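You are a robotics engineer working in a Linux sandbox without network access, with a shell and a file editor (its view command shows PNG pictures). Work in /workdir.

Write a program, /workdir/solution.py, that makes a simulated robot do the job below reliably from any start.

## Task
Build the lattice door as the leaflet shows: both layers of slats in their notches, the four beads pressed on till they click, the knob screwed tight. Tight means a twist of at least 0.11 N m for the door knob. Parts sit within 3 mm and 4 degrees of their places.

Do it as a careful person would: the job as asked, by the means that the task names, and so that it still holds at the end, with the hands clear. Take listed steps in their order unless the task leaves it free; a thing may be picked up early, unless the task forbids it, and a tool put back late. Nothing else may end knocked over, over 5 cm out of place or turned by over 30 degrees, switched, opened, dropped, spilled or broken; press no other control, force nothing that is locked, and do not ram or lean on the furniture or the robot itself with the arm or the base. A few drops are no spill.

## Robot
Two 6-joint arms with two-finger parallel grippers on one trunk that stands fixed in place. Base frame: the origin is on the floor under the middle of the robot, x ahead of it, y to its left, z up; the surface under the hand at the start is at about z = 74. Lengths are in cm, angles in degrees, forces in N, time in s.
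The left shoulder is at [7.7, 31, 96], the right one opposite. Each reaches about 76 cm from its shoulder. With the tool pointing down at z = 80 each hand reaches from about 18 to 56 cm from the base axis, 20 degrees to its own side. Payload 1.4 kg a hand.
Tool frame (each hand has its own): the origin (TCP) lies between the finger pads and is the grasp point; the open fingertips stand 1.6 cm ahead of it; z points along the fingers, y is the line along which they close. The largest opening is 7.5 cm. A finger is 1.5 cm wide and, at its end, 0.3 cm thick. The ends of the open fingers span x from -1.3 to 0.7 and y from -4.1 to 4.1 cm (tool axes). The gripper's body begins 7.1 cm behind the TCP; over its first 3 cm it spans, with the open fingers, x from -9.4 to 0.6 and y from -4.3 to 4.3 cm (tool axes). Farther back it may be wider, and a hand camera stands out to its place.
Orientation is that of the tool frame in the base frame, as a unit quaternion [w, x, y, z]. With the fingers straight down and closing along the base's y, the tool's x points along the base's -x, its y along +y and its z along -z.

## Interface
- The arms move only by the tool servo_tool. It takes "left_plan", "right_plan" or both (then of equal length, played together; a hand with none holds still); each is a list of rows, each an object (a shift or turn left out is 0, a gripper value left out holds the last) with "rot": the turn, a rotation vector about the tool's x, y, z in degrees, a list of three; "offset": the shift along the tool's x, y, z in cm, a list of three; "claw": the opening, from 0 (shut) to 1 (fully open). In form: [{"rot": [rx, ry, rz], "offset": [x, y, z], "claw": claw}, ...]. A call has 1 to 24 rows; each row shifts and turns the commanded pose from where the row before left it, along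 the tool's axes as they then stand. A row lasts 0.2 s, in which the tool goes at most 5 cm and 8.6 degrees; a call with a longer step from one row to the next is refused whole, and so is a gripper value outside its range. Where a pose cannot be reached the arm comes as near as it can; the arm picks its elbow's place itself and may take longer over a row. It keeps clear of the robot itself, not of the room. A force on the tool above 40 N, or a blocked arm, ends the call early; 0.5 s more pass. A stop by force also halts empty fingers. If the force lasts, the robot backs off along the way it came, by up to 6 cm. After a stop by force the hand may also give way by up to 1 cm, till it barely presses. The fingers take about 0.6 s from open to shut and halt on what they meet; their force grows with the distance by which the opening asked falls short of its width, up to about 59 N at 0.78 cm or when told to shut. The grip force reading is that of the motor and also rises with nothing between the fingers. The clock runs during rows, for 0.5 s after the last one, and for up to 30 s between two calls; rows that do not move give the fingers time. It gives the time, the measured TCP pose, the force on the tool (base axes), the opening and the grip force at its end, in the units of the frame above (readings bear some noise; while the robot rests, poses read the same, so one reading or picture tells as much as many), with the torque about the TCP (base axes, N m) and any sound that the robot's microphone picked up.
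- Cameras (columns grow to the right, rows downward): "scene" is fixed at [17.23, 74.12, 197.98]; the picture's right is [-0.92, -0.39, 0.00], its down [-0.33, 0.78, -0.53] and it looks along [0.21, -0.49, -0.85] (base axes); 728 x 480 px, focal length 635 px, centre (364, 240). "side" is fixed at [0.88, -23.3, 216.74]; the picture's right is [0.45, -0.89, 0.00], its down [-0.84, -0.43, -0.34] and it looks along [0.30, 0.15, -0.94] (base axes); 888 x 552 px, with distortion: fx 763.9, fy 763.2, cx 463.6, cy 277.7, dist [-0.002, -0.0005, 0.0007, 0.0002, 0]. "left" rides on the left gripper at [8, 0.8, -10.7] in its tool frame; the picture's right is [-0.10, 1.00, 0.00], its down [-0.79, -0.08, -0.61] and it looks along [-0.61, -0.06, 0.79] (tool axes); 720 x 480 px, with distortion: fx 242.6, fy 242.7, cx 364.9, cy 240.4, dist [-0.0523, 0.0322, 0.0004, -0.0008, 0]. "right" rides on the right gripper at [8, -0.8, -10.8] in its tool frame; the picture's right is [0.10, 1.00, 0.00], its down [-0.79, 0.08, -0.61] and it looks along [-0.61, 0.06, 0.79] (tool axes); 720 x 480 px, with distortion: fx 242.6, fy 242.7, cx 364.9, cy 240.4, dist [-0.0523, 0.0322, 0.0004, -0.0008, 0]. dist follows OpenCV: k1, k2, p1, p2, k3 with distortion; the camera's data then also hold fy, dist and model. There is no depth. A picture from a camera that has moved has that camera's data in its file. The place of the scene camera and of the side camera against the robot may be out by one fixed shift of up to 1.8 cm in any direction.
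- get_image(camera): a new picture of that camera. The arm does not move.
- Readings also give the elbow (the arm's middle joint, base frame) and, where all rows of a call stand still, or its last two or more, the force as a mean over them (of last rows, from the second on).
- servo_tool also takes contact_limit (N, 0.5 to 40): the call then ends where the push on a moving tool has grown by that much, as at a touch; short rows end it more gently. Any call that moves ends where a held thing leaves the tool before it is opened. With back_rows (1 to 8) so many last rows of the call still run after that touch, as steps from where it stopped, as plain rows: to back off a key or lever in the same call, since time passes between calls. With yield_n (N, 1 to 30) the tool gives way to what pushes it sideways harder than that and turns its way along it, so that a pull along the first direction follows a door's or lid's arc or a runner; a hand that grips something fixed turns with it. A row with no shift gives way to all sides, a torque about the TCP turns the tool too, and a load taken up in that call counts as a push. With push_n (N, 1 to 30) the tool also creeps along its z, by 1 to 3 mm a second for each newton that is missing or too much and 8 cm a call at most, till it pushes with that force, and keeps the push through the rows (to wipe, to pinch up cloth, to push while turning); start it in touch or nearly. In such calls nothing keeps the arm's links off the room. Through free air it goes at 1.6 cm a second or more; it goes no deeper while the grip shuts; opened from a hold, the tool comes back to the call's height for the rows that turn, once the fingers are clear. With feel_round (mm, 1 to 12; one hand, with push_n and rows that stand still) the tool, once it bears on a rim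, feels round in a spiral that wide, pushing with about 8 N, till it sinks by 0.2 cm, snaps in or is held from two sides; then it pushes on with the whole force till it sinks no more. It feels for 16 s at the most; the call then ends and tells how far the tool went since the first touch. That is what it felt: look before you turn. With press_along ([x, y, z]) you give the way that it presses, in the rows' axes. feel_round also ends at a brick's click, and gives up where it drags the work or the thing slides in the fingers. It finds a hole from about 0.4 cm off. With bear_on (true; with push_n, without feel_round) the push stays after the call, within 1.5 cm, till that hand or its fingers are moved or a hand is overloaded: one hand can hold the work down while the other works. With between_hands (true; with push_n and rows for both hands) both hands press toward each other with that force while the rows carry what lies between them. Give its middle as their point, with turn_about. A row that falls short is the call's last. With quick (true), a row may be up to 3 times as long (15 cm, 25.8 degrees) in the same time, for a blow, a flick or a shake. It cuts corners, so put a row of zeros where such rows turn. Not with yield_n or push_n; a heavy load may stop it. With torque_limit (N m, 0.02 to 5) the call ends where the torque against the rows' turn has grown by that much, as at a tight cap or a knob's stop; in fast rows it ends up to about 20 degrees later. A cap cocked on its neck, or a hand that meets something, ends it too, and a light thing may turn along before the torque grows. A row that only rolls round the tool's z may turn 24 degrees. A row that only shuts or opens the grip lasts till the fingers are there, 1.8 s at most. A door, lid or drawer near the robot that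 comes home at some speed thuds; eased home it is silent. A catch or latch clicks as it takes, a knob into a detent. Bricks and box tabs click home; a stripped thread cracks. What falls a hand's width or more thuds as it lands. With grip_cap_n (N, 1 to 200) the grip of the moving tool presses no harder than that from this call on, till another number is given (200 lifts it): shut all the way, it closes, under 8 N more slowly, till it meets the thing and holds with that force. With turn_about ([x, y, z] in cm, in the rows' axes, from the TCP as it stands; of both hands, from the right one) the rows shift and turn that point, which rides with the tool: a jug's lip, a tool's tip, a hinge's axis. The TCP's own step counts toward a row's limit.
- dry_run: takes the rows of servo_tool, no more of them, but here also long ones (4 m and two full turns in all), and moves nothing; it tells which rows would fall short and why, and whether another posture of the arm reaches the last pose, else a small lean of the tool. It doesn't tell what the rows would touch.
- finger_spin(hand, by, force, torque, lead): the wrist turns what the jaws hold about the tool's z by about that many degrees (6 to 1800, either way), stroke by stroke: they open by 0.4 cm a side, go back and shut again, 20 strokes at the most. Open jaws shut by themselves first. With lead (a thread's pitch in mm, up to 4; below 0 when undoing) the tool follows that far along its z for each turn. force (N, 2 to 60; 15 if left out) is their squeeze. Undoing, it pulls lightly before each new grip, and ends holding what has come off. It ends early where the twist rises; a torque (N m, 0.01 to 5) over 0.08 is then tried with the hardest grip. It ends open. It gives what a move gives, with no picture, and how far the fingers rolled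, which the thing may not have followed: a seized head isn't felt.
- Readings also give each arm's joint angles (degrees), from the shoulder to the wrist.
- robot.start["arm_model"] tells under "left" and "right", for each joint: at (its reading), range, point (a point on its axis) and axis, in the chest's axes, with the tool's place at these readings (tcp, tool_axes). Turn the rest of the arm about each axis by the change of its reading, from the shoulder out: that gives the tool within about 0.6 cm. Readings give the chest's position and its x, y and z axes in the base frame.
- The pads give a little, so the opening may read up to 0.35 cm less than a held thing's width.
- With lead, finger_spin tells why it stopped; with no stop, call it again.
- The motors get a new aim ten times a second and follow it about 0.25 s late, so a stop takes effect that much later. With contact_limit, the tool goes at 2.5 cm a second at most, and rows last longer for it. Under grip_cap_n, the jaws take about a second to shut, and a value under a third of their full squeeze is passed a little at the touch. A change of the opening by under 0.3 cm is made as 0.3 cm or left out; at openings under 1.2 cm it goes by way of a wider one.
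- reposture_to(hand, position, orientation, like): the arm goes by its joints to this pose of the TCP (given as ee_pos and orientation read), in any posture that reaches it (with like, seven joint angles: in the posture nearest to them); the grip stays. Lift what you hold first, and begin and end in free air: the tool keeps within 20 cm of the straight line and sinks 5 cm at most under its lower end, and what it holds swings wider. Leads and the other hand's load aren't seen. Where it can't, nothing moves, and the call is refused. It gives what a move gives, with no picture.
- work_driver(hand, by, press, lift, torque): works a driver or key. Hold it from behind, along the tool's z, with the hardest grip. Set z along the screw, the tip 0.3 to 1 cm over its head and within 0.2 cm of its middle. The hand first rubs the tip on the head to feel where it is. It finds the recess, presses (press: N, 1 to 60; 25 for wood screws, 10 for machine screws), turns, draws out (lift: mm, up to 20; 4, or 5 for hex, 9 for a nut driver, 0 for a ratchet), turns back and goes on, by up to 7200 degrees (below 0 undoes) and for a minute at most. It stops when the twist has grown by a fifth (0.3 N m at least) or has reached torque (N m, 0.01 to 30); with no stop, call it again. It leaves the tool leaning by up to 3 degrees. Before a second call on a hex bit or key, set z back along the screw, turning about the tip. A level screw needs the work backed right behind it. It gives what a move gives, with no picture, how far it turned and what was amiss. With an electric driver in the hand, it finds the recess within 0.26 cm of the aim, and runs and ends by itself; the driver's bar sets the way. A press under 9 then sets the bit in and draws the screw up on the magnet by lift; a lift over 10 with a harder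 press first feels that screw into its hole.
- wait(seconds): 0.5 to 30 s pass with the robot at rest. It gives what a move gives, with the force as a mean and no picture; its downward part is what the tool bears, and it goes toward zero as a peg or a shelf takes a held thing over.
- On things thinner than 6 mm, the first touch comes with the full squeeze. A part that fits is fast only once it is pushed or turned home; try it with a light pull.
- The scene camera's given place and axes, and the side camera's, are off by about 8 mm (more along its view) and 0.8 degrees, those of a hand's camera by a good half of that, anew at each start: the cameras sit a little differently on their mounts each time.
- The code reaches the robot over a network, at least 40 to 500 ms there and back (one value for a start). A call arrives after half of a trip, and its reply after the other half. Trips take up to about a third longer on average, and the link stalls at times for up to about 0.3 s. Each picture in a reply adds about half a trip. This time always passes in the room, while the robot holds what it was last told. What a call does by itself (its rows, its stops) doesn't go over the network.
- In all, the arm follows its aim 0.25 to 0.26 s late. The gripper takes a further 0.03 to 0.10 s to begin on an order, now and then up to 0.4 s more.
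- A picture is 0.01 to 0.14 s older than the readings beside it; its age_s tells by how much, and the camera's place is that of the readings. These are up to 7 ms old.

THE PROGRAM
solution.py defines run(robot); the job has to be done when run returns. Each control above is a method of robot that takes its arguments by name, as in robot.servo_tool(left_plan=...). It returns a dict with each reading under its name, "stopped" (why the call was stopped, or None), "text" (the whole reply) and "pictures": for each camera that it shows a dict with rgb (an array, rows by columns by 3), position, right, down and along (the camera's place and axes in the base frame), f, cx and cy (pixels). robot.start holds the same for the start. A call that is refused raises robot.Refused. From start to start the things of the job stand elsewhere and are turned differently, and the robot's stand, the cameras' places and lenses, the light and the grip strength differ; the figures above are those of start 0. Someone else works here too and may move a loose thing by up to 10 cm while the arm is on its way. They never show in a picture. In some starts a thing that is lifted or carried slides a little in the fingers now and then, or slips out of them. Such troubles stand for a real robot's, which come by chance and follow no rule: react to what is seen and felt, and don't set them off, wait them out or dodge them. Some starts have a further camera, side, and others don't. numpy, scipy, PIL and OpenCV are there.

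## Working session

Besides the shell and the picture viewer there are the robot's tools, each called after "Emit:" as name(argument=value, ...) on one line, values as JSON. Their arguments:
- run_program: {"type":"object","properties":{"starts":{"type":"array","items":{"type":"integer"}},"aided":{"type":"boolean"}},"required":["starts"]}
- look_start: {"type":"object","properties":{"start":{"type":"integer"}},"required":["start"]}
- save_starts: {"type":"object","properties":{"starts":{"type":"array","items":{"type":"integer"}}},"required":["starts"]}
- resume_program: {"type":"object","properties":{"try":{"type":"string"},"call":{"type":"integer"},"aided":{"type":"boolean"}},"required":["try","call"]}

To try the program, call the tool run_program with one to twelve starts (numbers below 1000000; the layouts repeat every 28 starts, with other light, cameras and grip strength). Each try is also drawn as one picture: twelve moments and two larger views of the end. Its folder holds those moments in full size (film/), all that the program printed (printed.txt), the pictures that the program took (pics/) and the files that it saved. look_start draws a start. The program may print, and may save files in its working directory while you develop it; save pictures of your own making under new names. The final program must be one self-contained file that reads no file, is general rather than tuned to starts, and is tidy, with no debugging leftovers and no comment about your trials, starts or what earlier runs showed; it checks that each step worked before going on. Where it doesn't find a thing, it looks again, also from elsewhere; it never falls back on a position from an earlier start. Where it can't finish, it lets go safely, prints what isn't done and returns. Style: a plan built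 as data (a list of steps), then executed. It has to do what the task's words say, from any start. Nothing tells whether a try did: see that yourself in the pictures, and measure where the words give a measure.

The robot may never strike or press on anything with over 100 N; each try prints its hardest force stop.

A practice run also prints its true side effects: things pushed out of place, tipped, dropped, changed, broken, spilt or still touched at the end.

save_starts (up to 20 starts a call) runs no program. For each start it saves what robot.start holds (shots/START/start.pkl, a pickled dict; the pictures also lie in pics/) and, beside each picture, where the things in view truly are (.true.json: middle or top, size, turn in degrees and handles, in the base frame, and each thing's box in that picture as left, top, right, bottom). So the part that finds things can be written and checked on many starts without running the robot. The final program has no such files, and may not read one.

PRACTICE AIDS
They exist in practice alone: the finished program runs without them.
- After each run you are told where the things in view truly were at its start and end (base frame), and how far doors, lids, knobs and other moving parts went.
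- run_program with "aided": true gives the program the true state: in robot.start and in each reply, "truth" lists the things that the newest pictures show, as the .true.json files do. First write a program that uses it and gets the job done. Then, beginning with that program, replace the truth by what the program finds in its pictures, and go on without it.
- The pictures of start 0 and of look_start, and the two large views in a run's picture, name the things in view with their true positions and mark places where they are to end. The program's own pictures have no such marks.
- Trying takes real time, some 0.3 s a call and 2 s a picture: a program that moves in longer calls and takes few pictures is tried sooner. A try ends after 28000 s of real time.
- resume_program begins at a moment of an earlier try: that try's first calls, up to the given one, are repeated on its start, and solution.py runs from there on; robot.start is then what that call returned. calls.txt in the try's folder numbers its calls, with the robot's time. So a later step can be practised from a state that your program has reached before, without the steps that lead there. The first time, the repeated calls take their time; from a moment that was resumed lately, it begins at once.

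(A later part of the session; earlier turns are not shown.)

```bash
cd /workdir; cat src/p0_geometry.py src/dev.py src/p1_arm.py src/p2_view.py
```

```text
"""Builds the lattice door: two layers of slats, four beads and the knob.

The hand cameras do the measuring. The door frame serves as the target that
calibrates both arms, and every part is fitted by its edges on the table, in the
fingers and in its place. Lengths are in cm, angles in degrees, poses 4 x 4.
"""
import re
from collections import namedtuple
from functools import cached_property, partial

import cv2
import numpy as np
from numpy.linalg import inv, norm
from scipy.optimize import least_squares, linear_sum_assignment, minimize
from scipy.spatial.transform import Rotation

TABLE = 74.0


class Trouble(Exception):
    """A step did not work out."""


# ---------------------------------------------------------------- poses

def pose(shift=(0, 0, 0), turn=(0, 0, 0)):
    """The pose with this shift and rotation vector; both may be stacks."""
    shift, turn = np.broadcast_arrays(np.array(shift, float), np.array(turn, float))
    result = np.zeros(shift.shape[:-1] + (4, 4))
    turns = Rotation.from_rotvec(np.radians(turn.reshape(-1, 3)))
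    result[..., :3, :3] = turns.as_matrix().reshape(shift.shape + (3,))
    result[..., :3, 3] = shift
    result[..., 3, 3] = 1
    return result


def vec(x, y, z):
    return np.stack(np.broadcast_arrays(x, y, z), -1).astype(float)


def flat(x, y, z, yaw):
    return pose(vec(x, y, z), vec(0, 0, yaw))


def raised(poses, height):
    return pose((0, 0, height)) @ poses


def nudge(six):
    return pose(six[..., :3], six[..., 3:])


def twist(m):
    """Shift and rotation vector of a pose, the inverse of nudge."""
    turn = Rotation.from_matrix(m[..., :3, :3]).as_rotvec()
    return np.concatenate([m[..., :3, 3], np.degrees(turn)], -1)


def apply(m, points):
    shift = m[:3, 3] if m.ndim == 2 else m[..., None, :3, 3]
    return np.asarray(points, float) @ np.swapaxes(m[..., :3, :3], -1, -2) + shift


def yaw_of(m):
    return np.degrees(np.arctan2(m[..., 1, 0], m[..., 0, 0]))


def wrap(angle, period=360):
    return (angle + period / 2) % period - period / 2


def unit(v):
    return v / norm(v, axis=-1, keepdims=True)


def grid(*axes):
    """Every combination of the axes' values, one flat array an axis."""
    return [a.ravel() for a in np.meshgrid(*axes, indexing="ij")]


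DOWN = pose(turn=(0, 180, 0))


def hand_pose(x, y, z, yaw, lean=0, bank=0):
    """Fingers down; at yaw 0, lean points them toward +x and bank toward +y."""
    return flat(x, y, z, yaw) @ pose(turn=vec(bank, 0, 0)) @ pose(turn=vec(0, 180 - np.array(lean), 0))


# ---------------------------------------------------------------- kinematics

UPPER_ARM, FOREARM, WRIST, ELBOW_BEND = 26.40, 25.23, 7.4, 13.78
WRIST_TO_TCP = np.array([4.42, 0, 16.63])
JOINT_LOW = np.array([-148, -88, 2, -88, 2, -118])
JOINT_HIGH = np.array([173, 118, 175, 88, 178, 118])


def shoulder(side):
    """The first joint's place; side is 1 for the left arm and -1 for the right."""
    return np.array([6.0, 30.0 * side, 96.0])


def forward(side, q):
    links = [((0, 0, 0), (0, 0, -side), 0), ((2, 0, 0), (0, 1, 0), 0),
             ((0, 0, UPPER_ARM), (0, 1, 0), -ELBOW_BEND), ((0, 0, FOREARM), (0, 1, 0), ELBOW_BEND),
             ((0, 0, WRIST), (-side, 0, 0), -90), ((0, 0, 0), (0, 0, -side), 0)]
    m = pose(shoulder(side))
    for i, (offset, axis, zero) in enumerate(links):
        m = m @ pose(offset, (q[..., i, None] + zero) * np.array(axis))
    return m @ pose(WRIST_TO_TCP)


def inverse(side, m):
    """The joint angles for tool poses, and how far the arm could still stretch."""
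    along = m[..., :3, 2]
    wrist = m[..., :3, 3] - m[..., :3, :3] @ WRIST_TO_TCP - shoulder(side)
    azimuth = np.arctan2(wrist[..., 1], wrist[..., 0])
    out, across = vec(np.cos(azimuth), np.sin(azimuth), 0), vec(-np.sin(azimuth), np.cos(azimuth), 0)
    swing = np.arcsin(np.clip((along * across).sum(-1), -1, 1))
    pitch = np.arctan2((along * out).sum(-1), along[..., 2]) % (2 * np.pi)
    r = norm(wrist[..., :2], axis=-1) - 2 - WRIST * np.sin(pitch)
    h = wrist[..., 2] - WRIST * np.cos(pitch)
    span = np.hypot(r, h)
    bend = np.arccos(np.clip((span ** 2 - UPPER_ARM ** 2 - FOREARM ** 2) / (2 * UPPER_ARM * FOREARM), -1, 1))
    lift = np.arctan2(r, h) - np.arctan2(FOREARM * np.sin(bend), UPPER_ARM + FOREARM * np.cos(bend))
    hinge = unit(np.cross(along, across))
    roll = np.arctan2((m[..., :3, 1] * hinge).sum(-1), (m[..., :3, 1] * np.cross(hinge, along)).sum(-1))
    q = np.stack([-side * azimuth, lift, bend, pitch - lift - bend, side * swing, -side * roll], -1)
    return np.degrees(q) + [0, 0, ELBOW_BEND, -ELBOW_BEND, 90, 0], UPPER_ARM + FOREARM - span


import pickle, builtins, time as _time, traceback
np.set_printoptions(precision=2,suppress=True,linewidth=220)
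_lf=[None]
def trace(*a):
    if _lf[0] is None:_lf[0]=open('log.txt','w')
    builtins.print(*[('%.2f'%x if isinstance(x,float) else x) for x in a],file=_lf[0],flush=True)
def remark(reply):
    keys=('time_s','left_','right_','chest','truth')
    t=[l for l in reply['text'].split('\n') if l.strip() and not l.startswith(keys) and 'joints allow' not in l]
    return ' | '.join(t)[:400]
_n=[0];TRUTH=[None]
def keep(view):
    _n[0]+=1;view.number=_n[0]
    d={k:v for k,v in view.__dict__.items() if k not in('arm','rgb')}
    d.update(name=view.arm.name,errors=view.arm.errors.copy(),truth=view.arm.reply.get('truth'),held=view.arm.held and (tuple(view.arm.held[0]),view.arm.held[1]))
    with open('views.pkl','ab') as f: pickle.dump(d,f)
    trace('view',_n[0],view.arm.name)
def truth(job,arm,place):
    arm.follow([]);T=arm.reply.get('truth')
    if not T:return
    f=[t for t in T if t['name']=='door frame']
    if not f:return
    f=f[0];F=flat(*f['centre'][:2],74,f['yaw'])@pose((-.35,0,0))@place.pose
    c=[t for t in T if place.kind.name in t['name']]
    if not c:return
    t=min(c,key=lambda t:norm(t['centre']-F[:3,3]))
    trace('TRUTH',place.name,apply(inv(F),t['centre'])-[0,0,place.kind.size[2]/2],'yaw',float(wrap(t['yaw']-yaw_of(F),90)),'tilt',t['tilt'],'z',t['foot_top_z'],'frame',f['centre'],f['yaw'])
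def checkpoint(job,name):
    d=dict(held=[a.held and (tuple(a.held[0]),a.held[1]) for a in job.arms],doubt=[a.aim_doubt for a in job.arms],errors=[a.errors for a in job.arms],aims=[a.aim for a in job.arms],door=job.door.pose,filled=len(job.door.filled),
           table={k:v for k,v in job.table.__dict__.items() if k!='parts'},parts=[(tuple(p.kind),p.pose) for p in job.table.parts])
    pickle.dump(d,open(f'cp_{name}.pkl','wb'));trace('CHECKPOINT',name,'call',CALLS[0],'t',max(a.reply['time_s'] for a in job.arms))
def restore(job,path):
    d=pickle.load(open(path,'rb'))
    for a,e,m in zip(job.arms,d['errors'],d['aims']):a.errors=e;a.aim=m
    for a,h,u in zip(job.arms,d.get('held',[None]*2),d.get('doubt',[0,0])):a.held=h and Load(Kind(*h[0]),h[1]);a.aim_doubt=u
    job.door.pose=d['door'];[job.door.add(p) for p in PLACES[:d['filled']]]
    job.table=Table.__new__(Table);job.table.__dict__.update(d['table']);job.table.parts=[Part(Kind(*k),p) for k,p in d['parts']]
CALLS=[0]
class Counted:
    def __init__(s,r):s.r=r;s.start=r.start;s.Refused=r.Refused
    def __getattr__(s,n):
        def f(**k):
            CALLS[0]+=1;return getattr(s.r,n)(**k)
        return f


RESUME=None
def resume(bench):
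    if not RESUME:return 0
    restore(bench,f'/workdir/runs/{RESUME[0]}/cp_{RESUME[1]}.pkl');return RESUME[1]+1
DROPS=[]
def test_drop(seat):
    i=PLACES.index(seat.place)
    if i not in DROPS:return
    DROPS.remove(i);r=np.random.default_rng(int(seat.arm.reply['time_s']*10));a=seat.arm
    g=seat.goal(up=CARRY-seat.place.pose[2,3]);p=g[:3,3]
    way=seat.bench.reach.way(a,a.goal,g);seat.bench.park(next(o for o in seat.bench.arms if o is not a))
    k=max(1,len(way)-1-r.integers(0,3));a.move(way[:k],speed=4.5)
    a.grip(4);a.follow([]);T=a.reply.get('truth') or []
    trace('TESTDROP',a.tool[:3,3],[(t['centre'],t['yaw'],t['tilt']) for t in T if t['name']==seat.place.kind.name and norm(np.array(t['centre'][:2])-a.tool[:2,3])<14])
    raise Trouble('test drop')
# ---------------------------------------------------------------- arms

MAX_OPENING = 7.5
TIP = 1.6
# A finger's outline in tool axes: z, thickness, and x of its back edge.
FINGER = np.array([(1.2, 0.37, -0.92), (0.2, 0.53, -1.81), (-0.2, 0.59, -2.06), (-0.8, 0.70, -2.43),
                   (-1.2, 0.81, -2.68), (-3.2, 1.64, -3.93), (-5.2, 2.5, -5.2)])
FINGER_FRONT = 0.55
MOUNT = {"left": pose((7.98, 0.78, -10.72), (-28.46, -31.35, 91.77)),
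         "right": pose((7.98, -0.78, -10.80), (-30.55, -27.72, 81.09))}
# The calibration: six joint zeros, the camera's mount, two wrist sags, the shoulder's two tilts and its shift.
USUAL_ERRORS = np.array([0.1, 0.9, 0.15, 0.2] + [0.0] * 8 + [0.7, 0.5, 0.0, -1.0, 0.17, 0.0, 0.09])
ERROR_SPREAD = np.array([0.5, 0.3, 0.3] + [2.2] * 3 + [0.4] * 6 + [0.2] * 2 + [0.25] * 2 + [0.15] * 3)
# The joints at which the fingertips are where they are read, whatever the joints' zeros.
HOME = inverse(1, hand_pose(38, 30, 90, 0))[0]
# N cm for each degree by which a joint trails its aim.
STIFFNESS = np.array([135] * 3 + [16.5] * 3)


class Arm:
    """One arm. Its goals and its tool are true poses; its aim is what the motors are told."""

    def __init__(self, robot, name, sounds):
        self.robot, self.name, self.sounds = robot, name, sounds
        self.side = 1 if name == "left" else -1
        self.errors = USUAL_ERRORS
        self.held = None
        self.read(robot.start)
        self.aim, self.aim_doubt = self.reading, 0.0

    def read(self, reply):
        self.reply = reply
        w, x, y, z = reply[self.name + "_orientation"]
        self.reading = pose(reply[self.name + "_ee_pos"], np.degrees(Rotation.from_quat([x, y, z, w]).as_rotvec()))
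        self.q = inverse(self.side, self.reading)[0]
        self.width = reply[self.name + "_width"]
        self.sounds += re.findall("snap|click|pop", " ".join(re.findall("heard.*", reply["text"])))

    def joint_errors(self, q, errors):
        result = np.zeros(q.shape) + errors[:6]
        result[..., 3] += errors[12] * np.sin(np.radians(q[..., 1:4].sum(-1)))
        result[..., 4] += errors[13] * np.cos(np.radians(q[..., 4]))
        return result

    def footing(self, errors):
        usual, actual = forward(self.side, HOME + [USUAL_ERRORS[:6], errors[:6]])[:, :3, 3]
        return pose(shoulder(self.side) + errors[16:] + usual - actual, (*errors[14:16], 0)) @ pose(-shoulder(self.side))

    def tool_at(self, q, errors=None):
        errors = self.errors if errors is None else errors
        return self.footing(errors) @ forward(self.side, q + self.joint_errors(q, errors))

    def joints_for(self, goals):
        """The joints' readings at these true poses, and how far the arm could still stretch."""
        q, slack = inverse(self.side, inv(self.footing(self.errors)) @ goals)
        return q - self.joint_errors(q - self.joint_errors(q, self.errors), self.errors), slack

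    def mount(self, errors=None):
        return nudge((self.errors if errors is None else errors)[6:12]) @ MOUNT[self.name]

    @property
    def tool(self):
        return self.tool_at(self.q)

    @property
    def goal(self):
        return self.tool_at(inverse(self.side, self.aim)[0])

    def bearing(self, goal, points, forces):
        """The goal to aim at so that the soft arm, held up at this one, pushes with these forces at these points."""
        q, step = self.joints_for(goal)[0], 0.01
        moves = apply(self.tool_at(q + step * np.eye(6)) @ inv(self.tool_at(q)), points) - points
        return self.tool_at(q + (moves * forces).sum((1, 2)) / np.radians(step) / STIFFNESS)

    def steps(self, goals, speed):
        """Rows that lead through the goals, each with the aim that it ends at."""
        aim, steps = self.aim, []
        for goal in goals:
            end = forward(self.side, self.joints_for(goal)[0])
            change = twist(inv(aim) @ end)
            count = int(max(norm(change[:3]) / speed, norm(change[3:]) / min(8, 2 + 2 * speed))) + 1
            shift = (end[:3, 3] - aim[:3, 3]) / count
            for _ in range(count):
                offset = aim[:3, :3].T @ shift
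                aim = aim @ pose(offset, change[3:] / count)
                steps.append(({"offset": offset.tolist(), "rot": (change[3:] / count).tolist()}, aim))
        return steps

    def follow(self, goals, speed=3.5, rest=1, opening=None, **options):
        """Moves through the goals at speed cm a row. Returns why it stopped early, or None."""
        steps = self.steps(goals, speed)
        steps += [({"offset": [0, 0, 0]}, steps[-1][1] if steps else self.aim)] * rest
        claw = {} if opening is None else {"claw": float(np.clip(opening / MAX_OPENING, 0, 1))}
        for first in range(0, len(steps), 24):
            part = steps[first:first + 24]
            reply = self.robot.servo_tool(**{self.name + "_plan": [dict(row, **claw) for row, _ in part]}, **options)
            self.read(reply)
            self.aim = part[-1][1]
            trace(self.name, "t %.0f" % reply["time_s"], "at", self.tool[:3, 3], "lag", self.reading[:3, 3] - self.aim[:3, 3], twist(inv(self.aim) @ self.reading)[3:], "w", self.width, remark(reply))
            if reply["stopped"] or "fell short" in reply["text"]:
                self.lose_aim()
                return reply["stopped"] or "the arm fell short"
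        return None

    def move(self, goals, **options):
        reason = self.follow(goals, **options)
        if reason:
            raise Trouble(reason)

    def grip(self, opening):
        self.follow([], opening=opening)

    def lose_aim(self):
        """Notes that the robot itself has changed the aim."""
        self.aim, self.aim_doubt = self.reading, 1.0

    def recover_aim(self):
        """In free air, draws a doubtful aim toward the reading, less each time."""
        lag = twist(inv(self.aim) @ self.reading)
        if norm(lag[:3]) > 1:
            self.aim_doubt = 1.0
        self.aim = self.aim @ nudge(self.aim_doubt * lag)
        self.aim_doubt = max(0.6 * self.aim_doubt, min(self.aim_doubt, 0.15))


# ---------------------------------------------------------------- pictures

Fit = namedtuple("Fit", "pose score points matched")


def finger_edges(opening):
    z = np.arange(1.2, -3.3, -0.2)
    thick, back = (np.interp(-z, -FINGER[:, 0], FINGER[:, i]) for i in (1, 2))
    lines = [line * [1, side, 1] for side in (1, -1)
             for line in (vec(FINGER_FRONT, opening / 2 + thick, z), vec(back, opening / 2, z),
                          vec(np.linspace(-0.4, 0.25, 5), opening / 2, TIP))]
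    return np.vstack(lines), unit(np.vstack([np.gradient(line, axis=0) for line in lines]))


def corners(size, bottom=0.0):
    """The corners of a box that stands on its origin."""
    length, width, height = size
    return vec(*grid([-length / 2, length / 2], [-width / 2, width / 2], [bottom, height]))


class View:
    """A picture of a hand camera, with the arm's joints at that moment."""

    def __init__(self, arm):
        picture = arm.robot.get_image(camera=arm.name)["pictures"][arm.name]
        self.arm, self.q, self.opening = arm, arm.q, arm.width
        self.rgb = picture["rgb"]
        self.focal = np.array([picture["f"], picture.get("fy", picture["f"])])
        self.centre = np.array([picture["cx"], picture["cy"]])
        self.dist = picture.get("dist", np.zeros(5))
        keep(self)

    @property
    def tool(self):
        return self.arm.tool_at(self.q)

    @property
    def camera(self):
        return self.tool @ self.arm.mount()

    def project(self, points):
        """Pixels of points given in the camera's axes."""
        x, y = (points[..., i] / np.maximum(points[..., 2], 0.5) for i in (0, 1))
        k1, k2, p1, p2, k3 = self.dist
        r = x * x + y * y
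        gain = 1 + r * (k1 + r * (k2 + r * k3))
        ideal = np.stack([x * gain + 2 * p1 * x * y + p2 * (r + 2 * x * x),
                          y * gain + 2 * p2 * x * y + p1 * (r + 2 * y * y)], -1)
        return ideal * self.focal + self.centre

    def mask(self, solids, margin=4):
        """The pixels that these convex solids cover, each given by points in the base frame."""
        covered = np.zeros(self.rgb.shape[:2], np.uint8)
        to_camera, share = inv(self.camera), np.linspace(0, 1, 25)[:, None, None, None]
        for solid in solids:
            points = apply(to_camera, solid)
            points = (share * points[:, None] + (1 - share) * points[None]).reshape(-1, 3)
            points = points[points[:, 2] > 0.4 * norm(points, axis=1)]
            if len(points):
                cv2.fillConvexPoly(covered, cv2.convexHull(self.project(points).round().astype(np.int32)), 1)
        return cv2.dilate(covered, np.ones((2 * margin + 1,) * 2)) > 0

    def body_mask(self, margin=4):
        body = vec(*grid([-9.4, 1.2], [-4.6, 4.6], [-6.6, -14]))
        knuckles = vec(*grid([-6, 0.9], np.array([-1, 1]) * (self.opening / 2 + 2.7), [-5.2, -7.5]))
        return self.mask([apply(self.tool, solid) for solid in (body, knuckles)], margin)

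    def gripper_mask(self, margin=4):
        outline = np.vstack([(TIP, 0.35, -0.6), FINGER])
        finger = np.array([(x, self.opening / 2 + y, z) for z, thick, back in outline
                           for x in (back, FINGER_FRONT) for y in (0, thick)])
        halves = [part * [1, side, 1] for side in (1, -1) for part in (finger[:20], finger[16:])]
        return self.mask([apply(self.tool, solid) for solid in halves], margin) | self.body_mask(margin)

    def in_sight(self, points, hidden):
        """Pixels of points in the camera's axes, and which of them the picture shows."""
        pixels = self.project(points)
        height, width = hidden.shape
        seen = (points[..., 2] > 1) & (pixels > 3).all(-1) & (pixels < (width - 4, height - 4)).all(-1)
        column, row = pixels[seen].astype(int).T
        seen[seen] = ~hidden[row, column]
        return pixels, seen

    def shows(self, points):
        return self.in_sight(apply(inv(self.camera), points), self.gripper_mask())[1].all()

    def sample(self, image, pixels):
        pixels = pixels.astype(np.float32)
        return cv2.remap(image, pixels[..., 0], pixels[..., 1], cv2.INTER_LINEAR, borderMode=cv2.BORDER_REPLICATE)

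    def nearest_edges(self, tone, pixels, along, radius):
        """For each pixel, the offset and the contrast of the likeliest edge across its line."""
        across = along[:, ::-1] * [-1, 1]
        offsets = np.arange(-radius - 1, radius + 1.01, 0.5)
        line = pixels[:, None] + across[:, None] * offsets[:, None]
        profile = sum(self.sample(tone, line + step * along[:, None]) for step in (-1, 0, 1)) / 3
        slope, offsets = profile[:, :-2] - profile[:, 2:], offsets[2:-2]
        slope = norm(slope, axis=2) if tone.ndim == 3 else np.maximum(slope, 0)
        before, middle, after = slope[:, :-2], slope[:, 1:-1], slope[:, 2:]
        merit = middle * (middle >= before) * (middle >= after) * np.exp(-0.5 * (offsets / radius) ** 2)
        best = np.arange(len(pixels)), merit.argmax(1)
        bend = np.minimum(before[best] - 2 * middle[best] + after[best], -1e-6)
        offset = offsets[best[1]] + np.clip(0.25 * (before[best] - after[best]) / bend, -0.5, 0.5)
        return across, offset, middle[best] * (merit[best] > 4)

    def fit(self, edges, guess, spread, radii, hidden, by_colour=False, pivot=(0, 0, 0)):
        """The pose near the guess at which a model's edges lie on the picture's.

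        edges(eye) gives points and directions in the model's axes; spread is the trust in
        the guess along these axes and about them at the pivot, radii the search widths in pixels.
        With by_colour only edges count that have wood on their left and the table on their right.
        """
        tone = 80 * np.clip(self.colours[..., 0], 0.05, 0.55) if by_colour else self.tone
        start, back, change = inv(self.camera) @ guess @ pose(pivot), inv(pose(pivot)), np.zeros(6)
        prior = 1 / np.array(spread, float) ** 2
        for radius in radii:
            model = start @ nudge(change) @ back
            points, directions = edges(inv(model)[:3, 3])
            pixels, seen = self.in_sight(apply(model, points), hidden)
            points, directions, pixels = points[seen], directions[seen], pixels[seen]
            if len(points) < 12:
                return Fit(guess, 0.0, points, np.zeros(len(points), bool))
            along = unit(self.project(apply(model, points + 0.01 * directions)) - pixels)
            across, offset, contrast = self.nearest_edges(tone, pixels, along, radius)
            trust = np.minimum(contrast / 12, 1) ** 2 * min(1, 60 / len(points)) / 0.3 ** 2
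            for _ in range(5):
                trials = start @ nudge(change + np.vstack([np.zeros(6), 0.001 * np.eye(6)])) @ back
                misses = ((self.project(apply(trials, points)) - pixels) * across).sum(-1) - offset
                miss, slopes = misses[0], (misses[1:] - misses[0]) / 0.001
                weighted = slopes * trust / (1 + (miss / (radius / 5 + 0.1)) ** 2)
                change -= np.linalg.solve(weighted @ slopes.T + np.diag(prior), weighted @ miss + prior * change)
        matched = (contrast > 0) & (abs(miss) < 0.8)
        return Fit(self.camera @ start @ nudge(change) @ back, matched.mean(), points, matched)

    @cached_property
    def tone(self):
        return cv2.GaussianBlur((255 * (np.arange(256, dtype=np.float32) / 255) ** 1.3)[self.rgb], (0, 0), 0.6)

    @cached_property
    def colours(self):
        """Redness, brightness and paleness of each pixel against the table's, all as logarithms."""
        red, green, blue = cv2.split(np.log(cv2.GaussianBlur(self.rgb.astype(np.float32), (0, 0), 0.8) + 4))
        colours = np.dstack([red - green, red, green - blue - 4 * (red - green)])
        plane = vec(*grid(np.arange(22, 76, 0.7), np.arange(-55, 55, 0.7), TABLE))
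        pixels, seen = self.in_sight(apply(inv(self.camera), plane), self.gripper_mask(12))
        column, row = pixels[seen].astype(int).T
        found = colours[row, column]
        greenest = found[:, 0] < np.percentile(found[:, 0], 15) + 0.12
        return colours - np.median(found[greenest], axis=0)
```

```bash
cd /workdir; cat src/p3_door.py src/p4_table.py
```

```text
# ---------------------------------------------------------------- the door and its parts
# The door's axes: the origin on the table under the window's middle, x toward the hinges.

Kind = namedtuple("Kind", "name size")
LONG_SLAT, MEDIUM_SLAT, SHORT_SLAT = SLATS = [
    Kind(name + " slat", (length, 1.8, 0.9)) for name, length in (("long", 28.6), ("medium", 20.6), ("short", 12.6))]
LONG_BEAD, SHORT_BEAD = BEADS = [Kind("long bead", (22.4, 2.4, 1.0)), Kind("short bead", (17.5, 2.4, 1.0))]
KNOB, LYING_KNOB = KNOBS = [Kind("knob", (2.45, 2.45, 3.3)), Kind("lying knob", (3.3, 2.45, 2.45))]
BARS = SLATS + BEADS
# The knob's foot, neck and head as heights and radii, and its axes within those of the lying knob.
KNOB_PROFILE = [[(0, 1.03), (1.06, 1.03)], [(1.06, 0.67), (1.41, 0.67)], [(1.41, 0.67), (1.95, 1.21), (2.81, 1.21), (3.3, 0.57)]]
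LYING = pose((0.8, 0, 1.225), (0, 84, 0)) @ pose((0, 0, -2.45))

FRAME_SIZE, WINDOW, FRAME_TOP, PIN_TOP = 28.0, 18.0, 2.6, 3.5
NOTCH_PLAY, SLAT_PITCH, BEAD_OFFSET, PIN_OFFSET, HOLE_RADIUS = 0.07, 4.0, 10.0, 7.1, 0.35
STUD = np.array([-12.8, 0, PIN_TOP])
FRAME_BOX = corners((FRAME_SIZE, FRAME_SIZE, FRAME_TOP))


class Place:
    """Where a part belongs in the door (x along it, y away from the door's middle, the origin
    on its underside), and how far from its middle the fingers may hold it there."""

    def __init__(self, name, kind, where, leeway):
        self.name, self.kind, self.pose, self.leeway = name, kind, where, leeway


def slat_layer(name, yaw, floor):
    return [Place(f"{name} {SLATS[abs(row)].name}", SLATS[abs(row)],
                  flat(0, 0, floor, yaw + 180 * (row < 0)) @ pose((0, SLAT_PITCH * abs(row), 0)),
                  SLATS[abs(row)].size[0] / 2 - 5.5) for row in (0, 1, -1, 2, -2)]


def bead_pair(kind, yaw):
    return [Place(kind.name, kind, flat(0, 0, FRAME_TOP, yaw + turn) @ pose((0, BEAD_OFFSET, 0)), 5.0) for turn in (0, 180)]


LOWER_SLATS, UPPER_SLATS = slat_layer("lower", 45, 0.8), slat_layer("upper", 135, 1.7)
LONG_BEADS, SHORT_BEADS = bead_pair(LONG_BEAD, 0), bead_pair(SHORT_BEAD, 90)
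KNOB_PLACE = Place("knob", KNOB, flat(*STUD[:2], FRAME_TOP, 0), 1.0)
PLACES = LOWER_SLATS + UPPER_SLATS + LONG_BEADS + SHORT_BEADS + [KNOB_PLACE]


def rim(length, width, step=0.3):
    """Points round a rectangle, with the rim's direction and its outward normal at each."""
    points, directions = [], []
    ends = vec(np.array([1, 1, -1, -1, 1]) * length / 2, np.array([-1, 1, 1, -1, -1]) * width / 2, 0)
    for a, b in zip(ends, ends[1:]):
        count = int(np.clip(norm(b - a) / step, 10, 60))
        points.append(a + (b - a) * ((np.arange(count) + 0.7) / (count + 0.4))[:, None])
        directions.append(np.tile(unit(b - a), (count, 1)))
    directions = np.vstack(directions)
    return np.vstack(points), directions, np.cross(directions, (0, 0, 1))


def circle(radius, count):
    angles = np.arange(count) * 2 * np.pi / count
    return radius * vec(np.cos(angles), np.sin(angles), 0)


def bar_outline(kind, eye):
    """The outline of a slat or bead as seen from the eye."""
    points, directions, normals = rim(*kind.size[:2], 0.2)
    return points + vec(0, 0, kind.size[2] * (((eye - points) * normals).sum(1) <= 0)), directions


def bar_top(kind, eye):
    """The rim of a bar's top and of its holes."""
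    points, directions, _ = rim(*kind.size[:2], 0.2)
    for x in (PIN_OFFSET, -PIN_OFFSET) if kind in BEADS else ():
        points = np.vstack([points, circle(HOLE_RADIUS, 14) + (x, 0, 0)])
        directions = np.vstack([directions, np.cross(circle(1, 14), (0, 0, 1))])
    return points + (0, 0, kind.size[2]), directions


def bar_edges(kind, eye):
    """A bar's outline, with its holes and the top of the end that faces the eye."""
    points, directions = bar_top(kind, eye)
    at_end = abs(points[:, 0]) > kind.size[0] / 2 - 0.01
    inner = (abs(points[:, 1]) < kind.size[1] / 2 - 0.01) & (~at_end | (eye[0] / points[:, 0] > 1))
    return [np.vstack([outer, own[inner]]) for outer, own in zip(bar_outline(kind, eye), (points, directions))]


def notch_for(place):
    return place.pose, place.kind.size[0] + 2 * NOTCH_PLAY, place.kind.size[1] + 2 * NOTCH_PLAY, place.pose[2, 3]


class Door:
    """The frame with the parts that are in it so far, as a relief of blocks: pose, length, width and height."""

    def __init__(self):
        self.pose, self.filled = None, []
        self.blocks = ([(np.eye(4), FRAME_SIZE, FRAME_SIZE, FRAME_TOP)] + [notch_for(place) for place in UPPER_SLATS + LOWER_SLATS]
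                       + [(np.eye(4), WINDOW, WINDOW, 0)])
        self.steps = [self.steps_round(block) for block in self.blocks]

    @property
    def solid(self):
        return apply(self.pose, FRAME_BOX)

    def axis_toward(self, direction):
        """The direction along the frame's rails that is nearest to this one."""
        axes = (self.pose @ flat(0, 0, 0, [0, 90, 180, 270]))[:, :3, 0]
        return axes[(axes @ direction).argmax()]

    def add(self, place):
        self.filled.append(place)
        self.blocks.append((place.pose, *place.kind.size[:2], place.pose[2, 3] + place.kind.size[2]))
        self.steps = [self.steps_round(block) for block in self.blocks]

    def steps_round(self, block):
        """The relief's steps along a block's rim: feet, directions with the higher side on their
        left, heights, whether they rise from the table and whether they lie within the frame."""
        where, length, width, _ = block
        line, along, out = rim(length, width, 0.25)
        line, along, out = apply(where, line) * [1, 1, 0], along @ where[:3, :3].T, out @ where[:3, :3].T
        sides = np.array([-0.12, -0.01, 0.01, 0.12])[:, None, None, None]
        levels = self.height(line + sides * out + np.array([-0.13, 0, 0.13])[:, None, None] * along)
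        far_in, inside, outside, far_out = levels[:, 1]
        chosen = (np.ptp(levels, axis=1) == 0).all(0) & ((inside - outside) * (far_in - far_out) > 0.01)
        along *= np.sign(inside - outside)[:, None]
        high, low = np.maximum(inside, outside), np.minimum(inside, outside)
        return [a[chosen] for a in (line, along, high, low == 0, np.full(len(line), length != FRAME_SIZE))]

    def height(self, points):
        heights = np.zeros(points.shape[:-1])
        for block, length, width, top in self.blocks:
            local = abs((points[..., :2] - block[:2, 3]) @ block[:2, :2])
            heights[(local[..., 0] < length / 2) & (local[..., 1] < width / 2)] = top
        return heights

    def open_to(self, eye, points):
        """Which of these points the door does not hide from the eye."""
        rays = eye - points
        share = np.linspace(0.02, 1, 16)[:, None] * (PIN_TOP + 0.2 - points[:, 2]) / rays[:, 2]
        way = points + share[..., None] * rays
        return (self.height(way) <= way[..., 2]).all(0)

    def edges(self, eye, outline_only=False):
        feet, directions, tops, on_table, inner = map(np.concatenate, zip(*self.steps))
        facing = ((eye - feet) * np.cross(directions, (0, 0, 1))).sum(1) > 0
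        on_table &= ~(inner & bool(self.filled))
        at_foot = on_table & facing
        at_top = on_table & ~facing if outline_only else inner | ~facing
        points = np.vstack([feet[at_foot], (feet + vec(0, 0, tops))[at_top]])
        directions = np.vstack([directions[at_foot], directions[at_top]])
        seen = self.open_to(eye, points)
        return points[seen], directions[seen]

    def fit(self, view, guess, covered=()):
        """The door's pose in a picture, sought ever wider round the guess till it fits."""
        hidden = view.gripper_mask() | view.mask(covered)
        outline, fits = partial(self.edges, outline_only=True), []
        for doubt in range(3):
            start = guess
            if doubt > 1:
                start = view.fit(outline, start, [1.5] * 3 + [3] * 3, (36, 24, 16, 10), hidden, by_colour=True).pose
            if doubt > 0:
                start = view.fit(outline, start, [0.5] * 3 + [1] * 3, (14, 9, 6), hidden).pose
            fits.append(view.fit(self.edges, start, [0.3] * 3 + [0.5] * 3, (6, 4, 3, 2), hidden))
            if fits[-1].score > 0.74 and is_door(fits[-1]):
                break
        return max(fits, key=lambda fit: fit.matched.sum())

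    def search(self, view):
        """The best fit of the door anywhere in a picture, whichever way round it lies."""
        cell = 0.5
        xs, ys = np.arange(10, 90, cell), np.arange(-50, 50, cell)
        plane = vec(xs[:, None], ys[None], TABLE + FRAME_TOP / 2)
        pixels, seen = view.in_sight(apply(inv(view.camera), plane), view.gripper_mask(10))
        wood = view.sample(np.clip(view.colours[..., 0] / 0.2 - 1, -1, 1), pixels) * seen
        offsets = np.arange(-44, 45) * cell
        best = []
        for yaw in range(0, 90, 6):
            distance = abs(apply(flat(0, 0, 0, -yaw), vec(offsets[:, None], offsets[None], 0))).max(-1)
            zones = [distance < WINDOW / 2 - 0.5, distance < FRAME_SIZE / 2 + 0.5, distance < FRAME_SIZE / 2 + 2.5]
            pattern = np.select(zones, [0.18 * min(len(self.filled), 10) - 1.5, 1, -1])
            match = cv2.filter2D(wood, -1, pattern, borderType=cv2.BORDER_CONSTANT)
            row, column = np.unravel_index(match.argmax(), match.shape)
            best.append((match.max(), xs[row], ys[column], yaw))
        _, x, y, yaw = max(best)
        return self.fit(view, flat(x, y, TABLE, yaw))

    def stud_sign(self, view, guess):
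        """How much less red than the wood round it the spot is where the steel stud should be."""
        spots = np.vstack([STUD - vec(0, 0, np.linspace(0.1, 0.7, 4)), circle(1, 12) * (1, 1.6, 0) + (STUD[0], 0, FRAME_TOP)])
        pixels, seen = view.in_sight(apply(inv(view.camera) @ guess, spots), view.gripper_mask())
        redness = view.sample(view.colours[..., 0], pixels[None])[0]
        return (np.median(redness[4:]) - redness[:4].mean()) * seen.all()


def is_door(fit):
    return fit.score > 0.55 and fit.matched.sum() > 130


def locate_fingers(view):
    """Where the middle between the open fingers lies in the camera's axes, or None."""
    fit = view.fit(lambda eye: finger_edges(view.opening), view.tool, [0.5] * 6, (16, 10, 6, 3, 2), np.zeros(view.rgb.shape[:2], bool))
    return (inv(view.camera) @ fit.pose)[:3, 3] if fit.score > 0.75 else None


def calibrate(arms, sightings, fingers, door_pose):
    """Fits the arms' errors to the door as their cameras saw it. Returns its pose and the misfits in cm.

    sightings holds (arm, joints, the door in the camera's axes), fingers (arm, the TCP in these axes).
    """
    count = len(ERROR_SPREAD)

    def misfits(x):
        door = inv(flat(x[-3], x[-2], TABLE, x[-1]))
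        views, rest = [], []
        for index, arm in enumerate(arms):
            errors = x[index * count:(index + 1) * count]
            own = [(q, seen) for other, q, seen in sightings if other is arm]
            if own:
                q, seen = map(np.array, zip(*own))
                views.append(twist(door @ arm.tool_at(q, errors) @ arm.mount(errors) @ seen))
            tips = [tip for other, tip in fingers if other is arm]
            if tips:
                rest.append(apply(arm.mount(errors), np.median(tips, axis=0)) / 0.04)
            rest.append((errors - USUAL_ERRORS) / ERROR_SPREAD)
        return np.vstack(views), np.concatenate(rest)

    def residuals(x):
        views, rest = misfits(x)
        return np.concatenate([(views / ([0.09] * 3 + [0.17] * 3)).ravel(), rest])

    start = np.concatenate([arm.errors for arm in arms] + [door_pose[:2, 3], [yaw_of(door_pose)]])
    x = least_squares(residuals, start, loss="soft_l1", f_scale=2, max_nfev=30).x
    for index, arm in enumerate(arms):
        arm.errors = x[index * count:(index + 1) * count]
    return flat(x[-3], x[-2], TABLE, x[-1]), norm(misfits(x)[0][:, :3], axis=1)


# ---------------------------------------------------------------- the table and what lies on it

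CELL = 0.25
MAP_X, MAP_Y = np.arange(8, 100, CELL), np.arange(-84, 84, CELL)
MAP_POINTS = vec(MAP_X[:, None], MAP_Y[None], TABLE + 0.45)
# Wood is redder than WOOD; the slats are paler than PALE, the frame and the beads darker.
WOOD, PALE = 0.27, -1.6


def mosaic(views, covered):
    """The colours of the table's plane from above, and where it was seen."""
    total, weight = np.zeros(MAP_POINTS.shape), np.zeros(MAP_POINTS.shape[:2])
    for view in views:
        eye = view.camera[:3, 3]
        pixels, seen = view.in_sight(apply(inv(view.camera), MAP_POINTS), view.gripper_mask(6) | view.mask(covered, 2))
        sharpness = seen * ((eye[2] - TABLE) / norm(MAP_POINTS - eye, axis=-1) ** 3) ** 2
        sharpness *= np.where(MAP_Y * view.arm.side > -10, 1, 0.1)
        total += sharpness[..., None] * view.sample(view.colours, pixels)
        weight += sharpness
    seen = weight > 2e-10
    return total / np.maximum(weight, 1e-12)[..., None] * seen[..., None], seen


def cells(points):
    """The map's rows and columns under these points."""
    return (np.clip(((points[..., 0] - MAP_X[0]) / CELL).round().astype(int), 0, len(MAP_X) - 1),
            np.clip(((points[..., 1] - MAP_Y[0]) / CELL).round().astype(int), 0, len(MAP_Y) - 1))


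def footprint(points, margin=0.0):
    """The cells under a convex solid, widened by the margin."""
    covered = np.zeros(MAP_POINTS.shape[:2], np.uint8)
    cv2.fillConvexPoly(covered, cv2.convexHull(np.stack(cells(points)[::-1], -1).astype(np.int32)), 1)
    return distance_to(covered > 0) <= margin


def distance_to(region):
    return cv2.distanceTransform((~region).astype(np.uint8), cv2.DIST_L2, 5) * CELL


def blobs(region):
    count, labels = cv2.connectedComponents(region.astype(np.uint8), connectivity=4)
    areas = np.bincount(labels.ravel()) * CELL ** 2
    return [labels == i for i in range(1, count) if areas[i] > 2]


def best_bar(evidence, kinds, centre, reach):
    """The bar that covers most of the evidence (1 for, -1 against) near the centre, with its gain."""
    offsets = np.arange(-reach, reach, CELL)
    patch = vec(offsets[:, None], offsets[None], 0)
    best = (-np.inf,)
    for yaw in np.arange(0, 180, 1.5):
        turned = flat(*centre, TABLE, yaw)
        picture = evidence[cells(apply(turned, patch))]
        for kind in kinds:
            box = tuple(int(round(side / CELL)) for side in kind.size[1::-1])
            gains = cv2.boxFilter(picture, -1, box, normalize=False, borderType=cv2.BORDER_CONSTANT) * CELL ** 2
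            row, column = np.unravel_index(gains.argmax(), gains.shape)
            if gains[row, column] > best[0]:
                half_cell = [CELL / 2 * (side % 2 == 0) for side in box[::-1]]
                middle = offsets[row] - half_cell[0], offsets[column] - half_cell[1], 0
                best = gains[row, column], Part(kind, turned @ pose(middle))
    return best


class Part:
    """A loose part: x along it, the origin on its underside."""

    def __init__(self, kind, where):
        self.kind, self.pose = kind, where

    @property
    def solid(self):
        return apply(self.pose, corners(self.kind.size))


def level(m):
    """The pose flat on the table that is nearest to this one."""
    return flat(m[0, 3], m[1, 3], TABLE, yaw_of(m))


def locate_bar(view, kind, guess):
    """The slat or bead that lies on the table near the guess, flat or on edge, or None."""
    hidden, spread = view.gripper_mask(), (1, 1, 0.01, 0.02, 0.02, 3)
    height, width, length = sorted(kind.size)
    for shape in (Kind(kind.name, (length, width, height)), Kind(kind.name, (length, height, width))):
        fit = view.fit(partial(bar_outline, shape), guess, spread, (16, 10, 6, 4), hidden, by_colour=True)
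        fit = view.fit(partial(bar_edges, shape), fit.pose, spread, (3, 2), hidden)
        trace("bar fit", fit.score, len(fit.points), twist(inv(guess) @ fit.pose))
        if fit.score > 0.6:
            return Part(shape, level(fit.pose))
    return None


def locate_knob(view, guess):
    """The knob, standing or lying, whose silhouette covers the brass near the guess best, or None."""
    zoom, to_camera = 2, inv(view.camera)
    corner = view.project(apply(to_camera, raised(guess, 1.3)[:3, 3])) - 50
    window = corner + np.dstack(np.meshgrid(*[np.arange(0, 100, 1 / zoom)] * 2))
    brass = view.sample(np.clip(view.colours[..., 0] / 0.15 - 1, -1, 1) * ~view.gripper_mask(2), window)
    pieces = [np.vstack([circle(radius, 24) + (0, 0, z) for z, radius in piece]) for piece in KNOB_PROFILE]

    def silhouette(kind, x):
        where = to_camera @ guess @ flat(*x[:2], 0, 30 * x[2]) @ (LYING if kind == LYING_KNOB else np.eye(4))
        covered = np.zeros(brass.shape, np.uint8)
        for piece in pieces:
            outline = (view.project(apply(where, piece)) - corner) * zoom * 16
            cv2.fillConvexPoly(covered, cv2.convexHull(outline.astype(np.int32)), 1, shift=4)
        return covered

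    fits = []
    for kind, turn in [(KNOB, 0)] + [(LYING_KNOB, turn) for turn in range(0, 12, 2)]:
        simplex = np.vstack([np.zeros(3), 0.6 * np.eye(3)]) + (0, 0, turn)
        result = minimize(lambda x: -(silhouette(kind, x) * brass).sum(), simplex[0], method="Nelder-Mead",
                          options={"initial_simplex": simplex, "xatol": 0.01, "fatol": 2})
        fits.append((result.fun, kind, result.x * (1, 1, kind == LYING_KNOB)))
    _, kind, x = min(fits, key=lambda fit: fit[0])
    inside = silhouette(kind, x) > 0
    around = (cv2.dilate(inside.astype(np.uint8), np.ones((15, 15))) > 0) & ~inside
    contrast = brass[inside].sum() / (inside.sum() + 1) - brass[around].sum() / (around.sum() + 1)
    trace("knob fit", kind.name, x * (1, 1, 30), "contrast", float(contrast), [int(-f[0]) for f in fits])
    return Part(kind, guess @ flat(*x[:2], 0, 30 * x[2])) if contrast > 1 else None


def locate(view, kind, guess):
    return locate_knob(view, guess) if kind in KNOBS else locate_bar(view, kind, guess)


def relief(door, parts):
    """How high the door and the loose parts stand over each cell."""
    heights = door.height(apply(inv(door.pose), MAP_POINTS))
    for part in parts:
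        heights[footprint(part.solid)] = part.kind.size[2]
    return heights


def resting(kind, spots, heights):
    """The poses in which a bar comes to rest when it falls on the relief at these spots."""
    along = np.linspace(-0.5, 0.5, 16) * kind.size[0]
    under = cv2.dilate(heights, np.ones((5, 5)))[cells(apply(spots, vec(along, 0, 0)))]
    slopes = (under[:, None, 8:] - under[:, :8, None]) / (along[8:] - along[:8, None])
    middles = (under[:, :8, None] - slopes * along[:8, None]).reshape(len(spots), -1)
    slope = slopes.reshape(len(spots), -1)[range(len(spots)), middles.argmax(1)]
    return spots @ pose(vec(0, 0, middles.max(1)), vec(0, -np.degrees(np.arctan(slope)), 0))


def locate_fallen(views, fallen, door, parts):
    """A bar that fell near this pose, found by its edges and by wood of its colour where none is known to be, or None."""
    kind, heights = fallen.kind, relief(door, parts)
    alike = SLATS if kind in SLATS else BEADS
    known = [part.solid for part in parts if part.kind in alike]
    known += [apply(door.pose @ place.pose, corners(place.kind.size)) for place in door.filled if place.kind in alike]
    if kind in BEADS:
        rail = corners((FRAME_SIZE, (FRAME_SIZE - WINDOW) / 2, FRAME_TOP)) + (0, (FRAME_SIZE + WINDOW) / 4, 0)
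        known += list(apply(door.pose @ flat(0, 0, 0, [0, 90, 180, 270]), rail))
    evidence = []
    for view in views:
        its_colour = (view.colours[..., 0] > WOOD) & ((view.colours[..., 2] > PALE) == (kind in SLATS))
        evidence.append((view, np.where(its_colour, np.where(view.mask(known, 2), 0.1, 1), -1), view.gripper_mask()))
    top = vec(*grid(np.linspace(-0.48, 0.48, 24), [-0.4, 0, 0.4], [1])) * kind.size

    def cover(poses):
        shares = []
        for view, image, hidden in evidence:
            pixels, seen = view.in_sight(apply(inv(view.camera) @ poses, top), hidden)
            column, row = (pixels * seen[..., None]).round().astype(int).transpose(2, 0, 1)
            shares.append((image[row, column] * seen).mean(1))
        return np.mean(shares, axis=0)

    def refined(guess):
        for view, _, hidden in evidence:
            guess = view.fit(partial(bar_top, kind), guess, (0.4, 0.3, 0.03, 0.5, 0.3, 3), (8, 5, 3), hidden).pose
        scores = [view.fit(partial(bar_top, kind), guess, (0.1, 0.06, 0.06, 1, 0.3, 0.3), (3, 2), hidden).score for view, _, hidden in evidence]
        return min(scores) + cover(guess[None])[0], guess

    x, y, yaw = grid(*[np.arange(-11, 11.1, 0.6)] * 2, np.arange(-90, 90, 3))
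    poses = resting(kind, level(fallen.pose) @ flat(x, y, 0, yaw), heights)
    score, best = max(map(refined, poses[np.argsort(-cover(poses))[:60]]), key=lambda pair: pair[0])
    trace("fallen", kind.name, float(score), float(cover(best[None])[0]), best[:3, 3], yaw_of(best))
    return Part(kind, best) if score > 0.75 else None


def opened(region, width):
    """The region without all that is narrower than the width."""
    kernel = np.ones((int(width / CELL) | 1,) * 2)
    return cv2.morphologyEx(region.astype(np.uint8), cv2.MORPH_OPEN, kernel) > 0


def find_parts(colours, seen, top):
    """The slats, the beads and the knob that a mosaic shows on the table's top."""
    def surrounded(solid):
        beside = footprint(solid, 1.5) & ~footprint(solid, 0.7) & seen
        return (abs(redness[beside]) < 0.2).sum() / (beside.sum() + 1)

    redness, parts, knobs = colours[..., 0], [], []
    for blob in blobs((redness > WOOD) & top):
        points = MAP_POINTS[blob]
        centre, reach = points[:, :2].mean(0), norm(np.ptp(points, axis=0)) / 2 + 3
        if reach < 6.5 and surrounded(points) > 0.6:
            knobs.append((np.maximum(redness[blob] - WOOD, 0).sum(), Part(LYING_KNOB, flat(*centre, TABLE, 0))))
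        rest = distance_to(blob) < 0.6
        while 6.5 < reach < 30 and rest.sum() * CELL ** 2 > 14:
            evidence = np.where(rest, np.clip(redness / WOOD - 1, -1, 1), -1.0 * seen).astype(np.float32)
            _, part = best_bar(evidence, BARS, centre, reach)
            dark = np.median(colours[footprint(part.solid), 2]) < PALE
            gain, part = best_bar(evidence, BEADS if dark else SLATS, centre, reach)
            if gain < (0.72 if dark else 0.55) * np.prod(part.kind.size[:2]) or surrounded(part.solid) < 0.3:
                break
            trace("found", part.kind.name, part.pose[:2, 3], yaw_of(part.pose), "gain", gain / np.prod(part.kind.size[:2]), "red", float(np.percentile(redness[footprint(part.solid)], 75)), "free", surrounded(part.solid))
            parts.append(part)
            rest &= ~footprint(part.solid, 0.5)
    trace("knobs", [(round(float(a), 1), k.pose[:2, 3]) for a, k in knobs])
    return parts + [knob for size, knob in sorted(knobs, key=lambda pair: -pair[0])[:1] if size > 3]


class Table:
    """What a survey shows: the top, the loose parts on it and the tall things to keep off."""

    def __init__(self, views, door):
        colours, seen = mosaic(views, [door.solid])
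        bare = seen & (abs(colours[..., 0]) < 0.13) & (colours[..., 1] < 0.45)
        wide = [blob for blob in blobs(opened(bare, 4)) if blob.sum() * CELL ** 2 > 200]
        self.top = footprint(MAP_POINTS[np.any(wide, axis=0)])
        self.to_edge = distance_to(~self.top)
        self.parts = [part for part in find_parts(colours, seen, self.to_edge > 0.5)
                      if self.to_edge[cells(part.pose[:3, 3])] > 1.6]
        for part in self.parts:
            if part.kind in KNOBS:
                nearest = sorted(views, key=lambda view: norm(view.camera[:3, 3] - part.pose[:3, 3]))
                found = next(filter(None, (locate_knob(view, part.pose) for view in nearest if view.shows(part.solid))), part)
                part.kind, part.pose = found.kind, found.pose
        known = [bare, ~self.top, footprint(door.solid, 3)] + [footprint(part.solid, 1.5) for part in self.parts]
        self.to_tall = distance_to(opened(~np.any(known, axis=0), 4))
```

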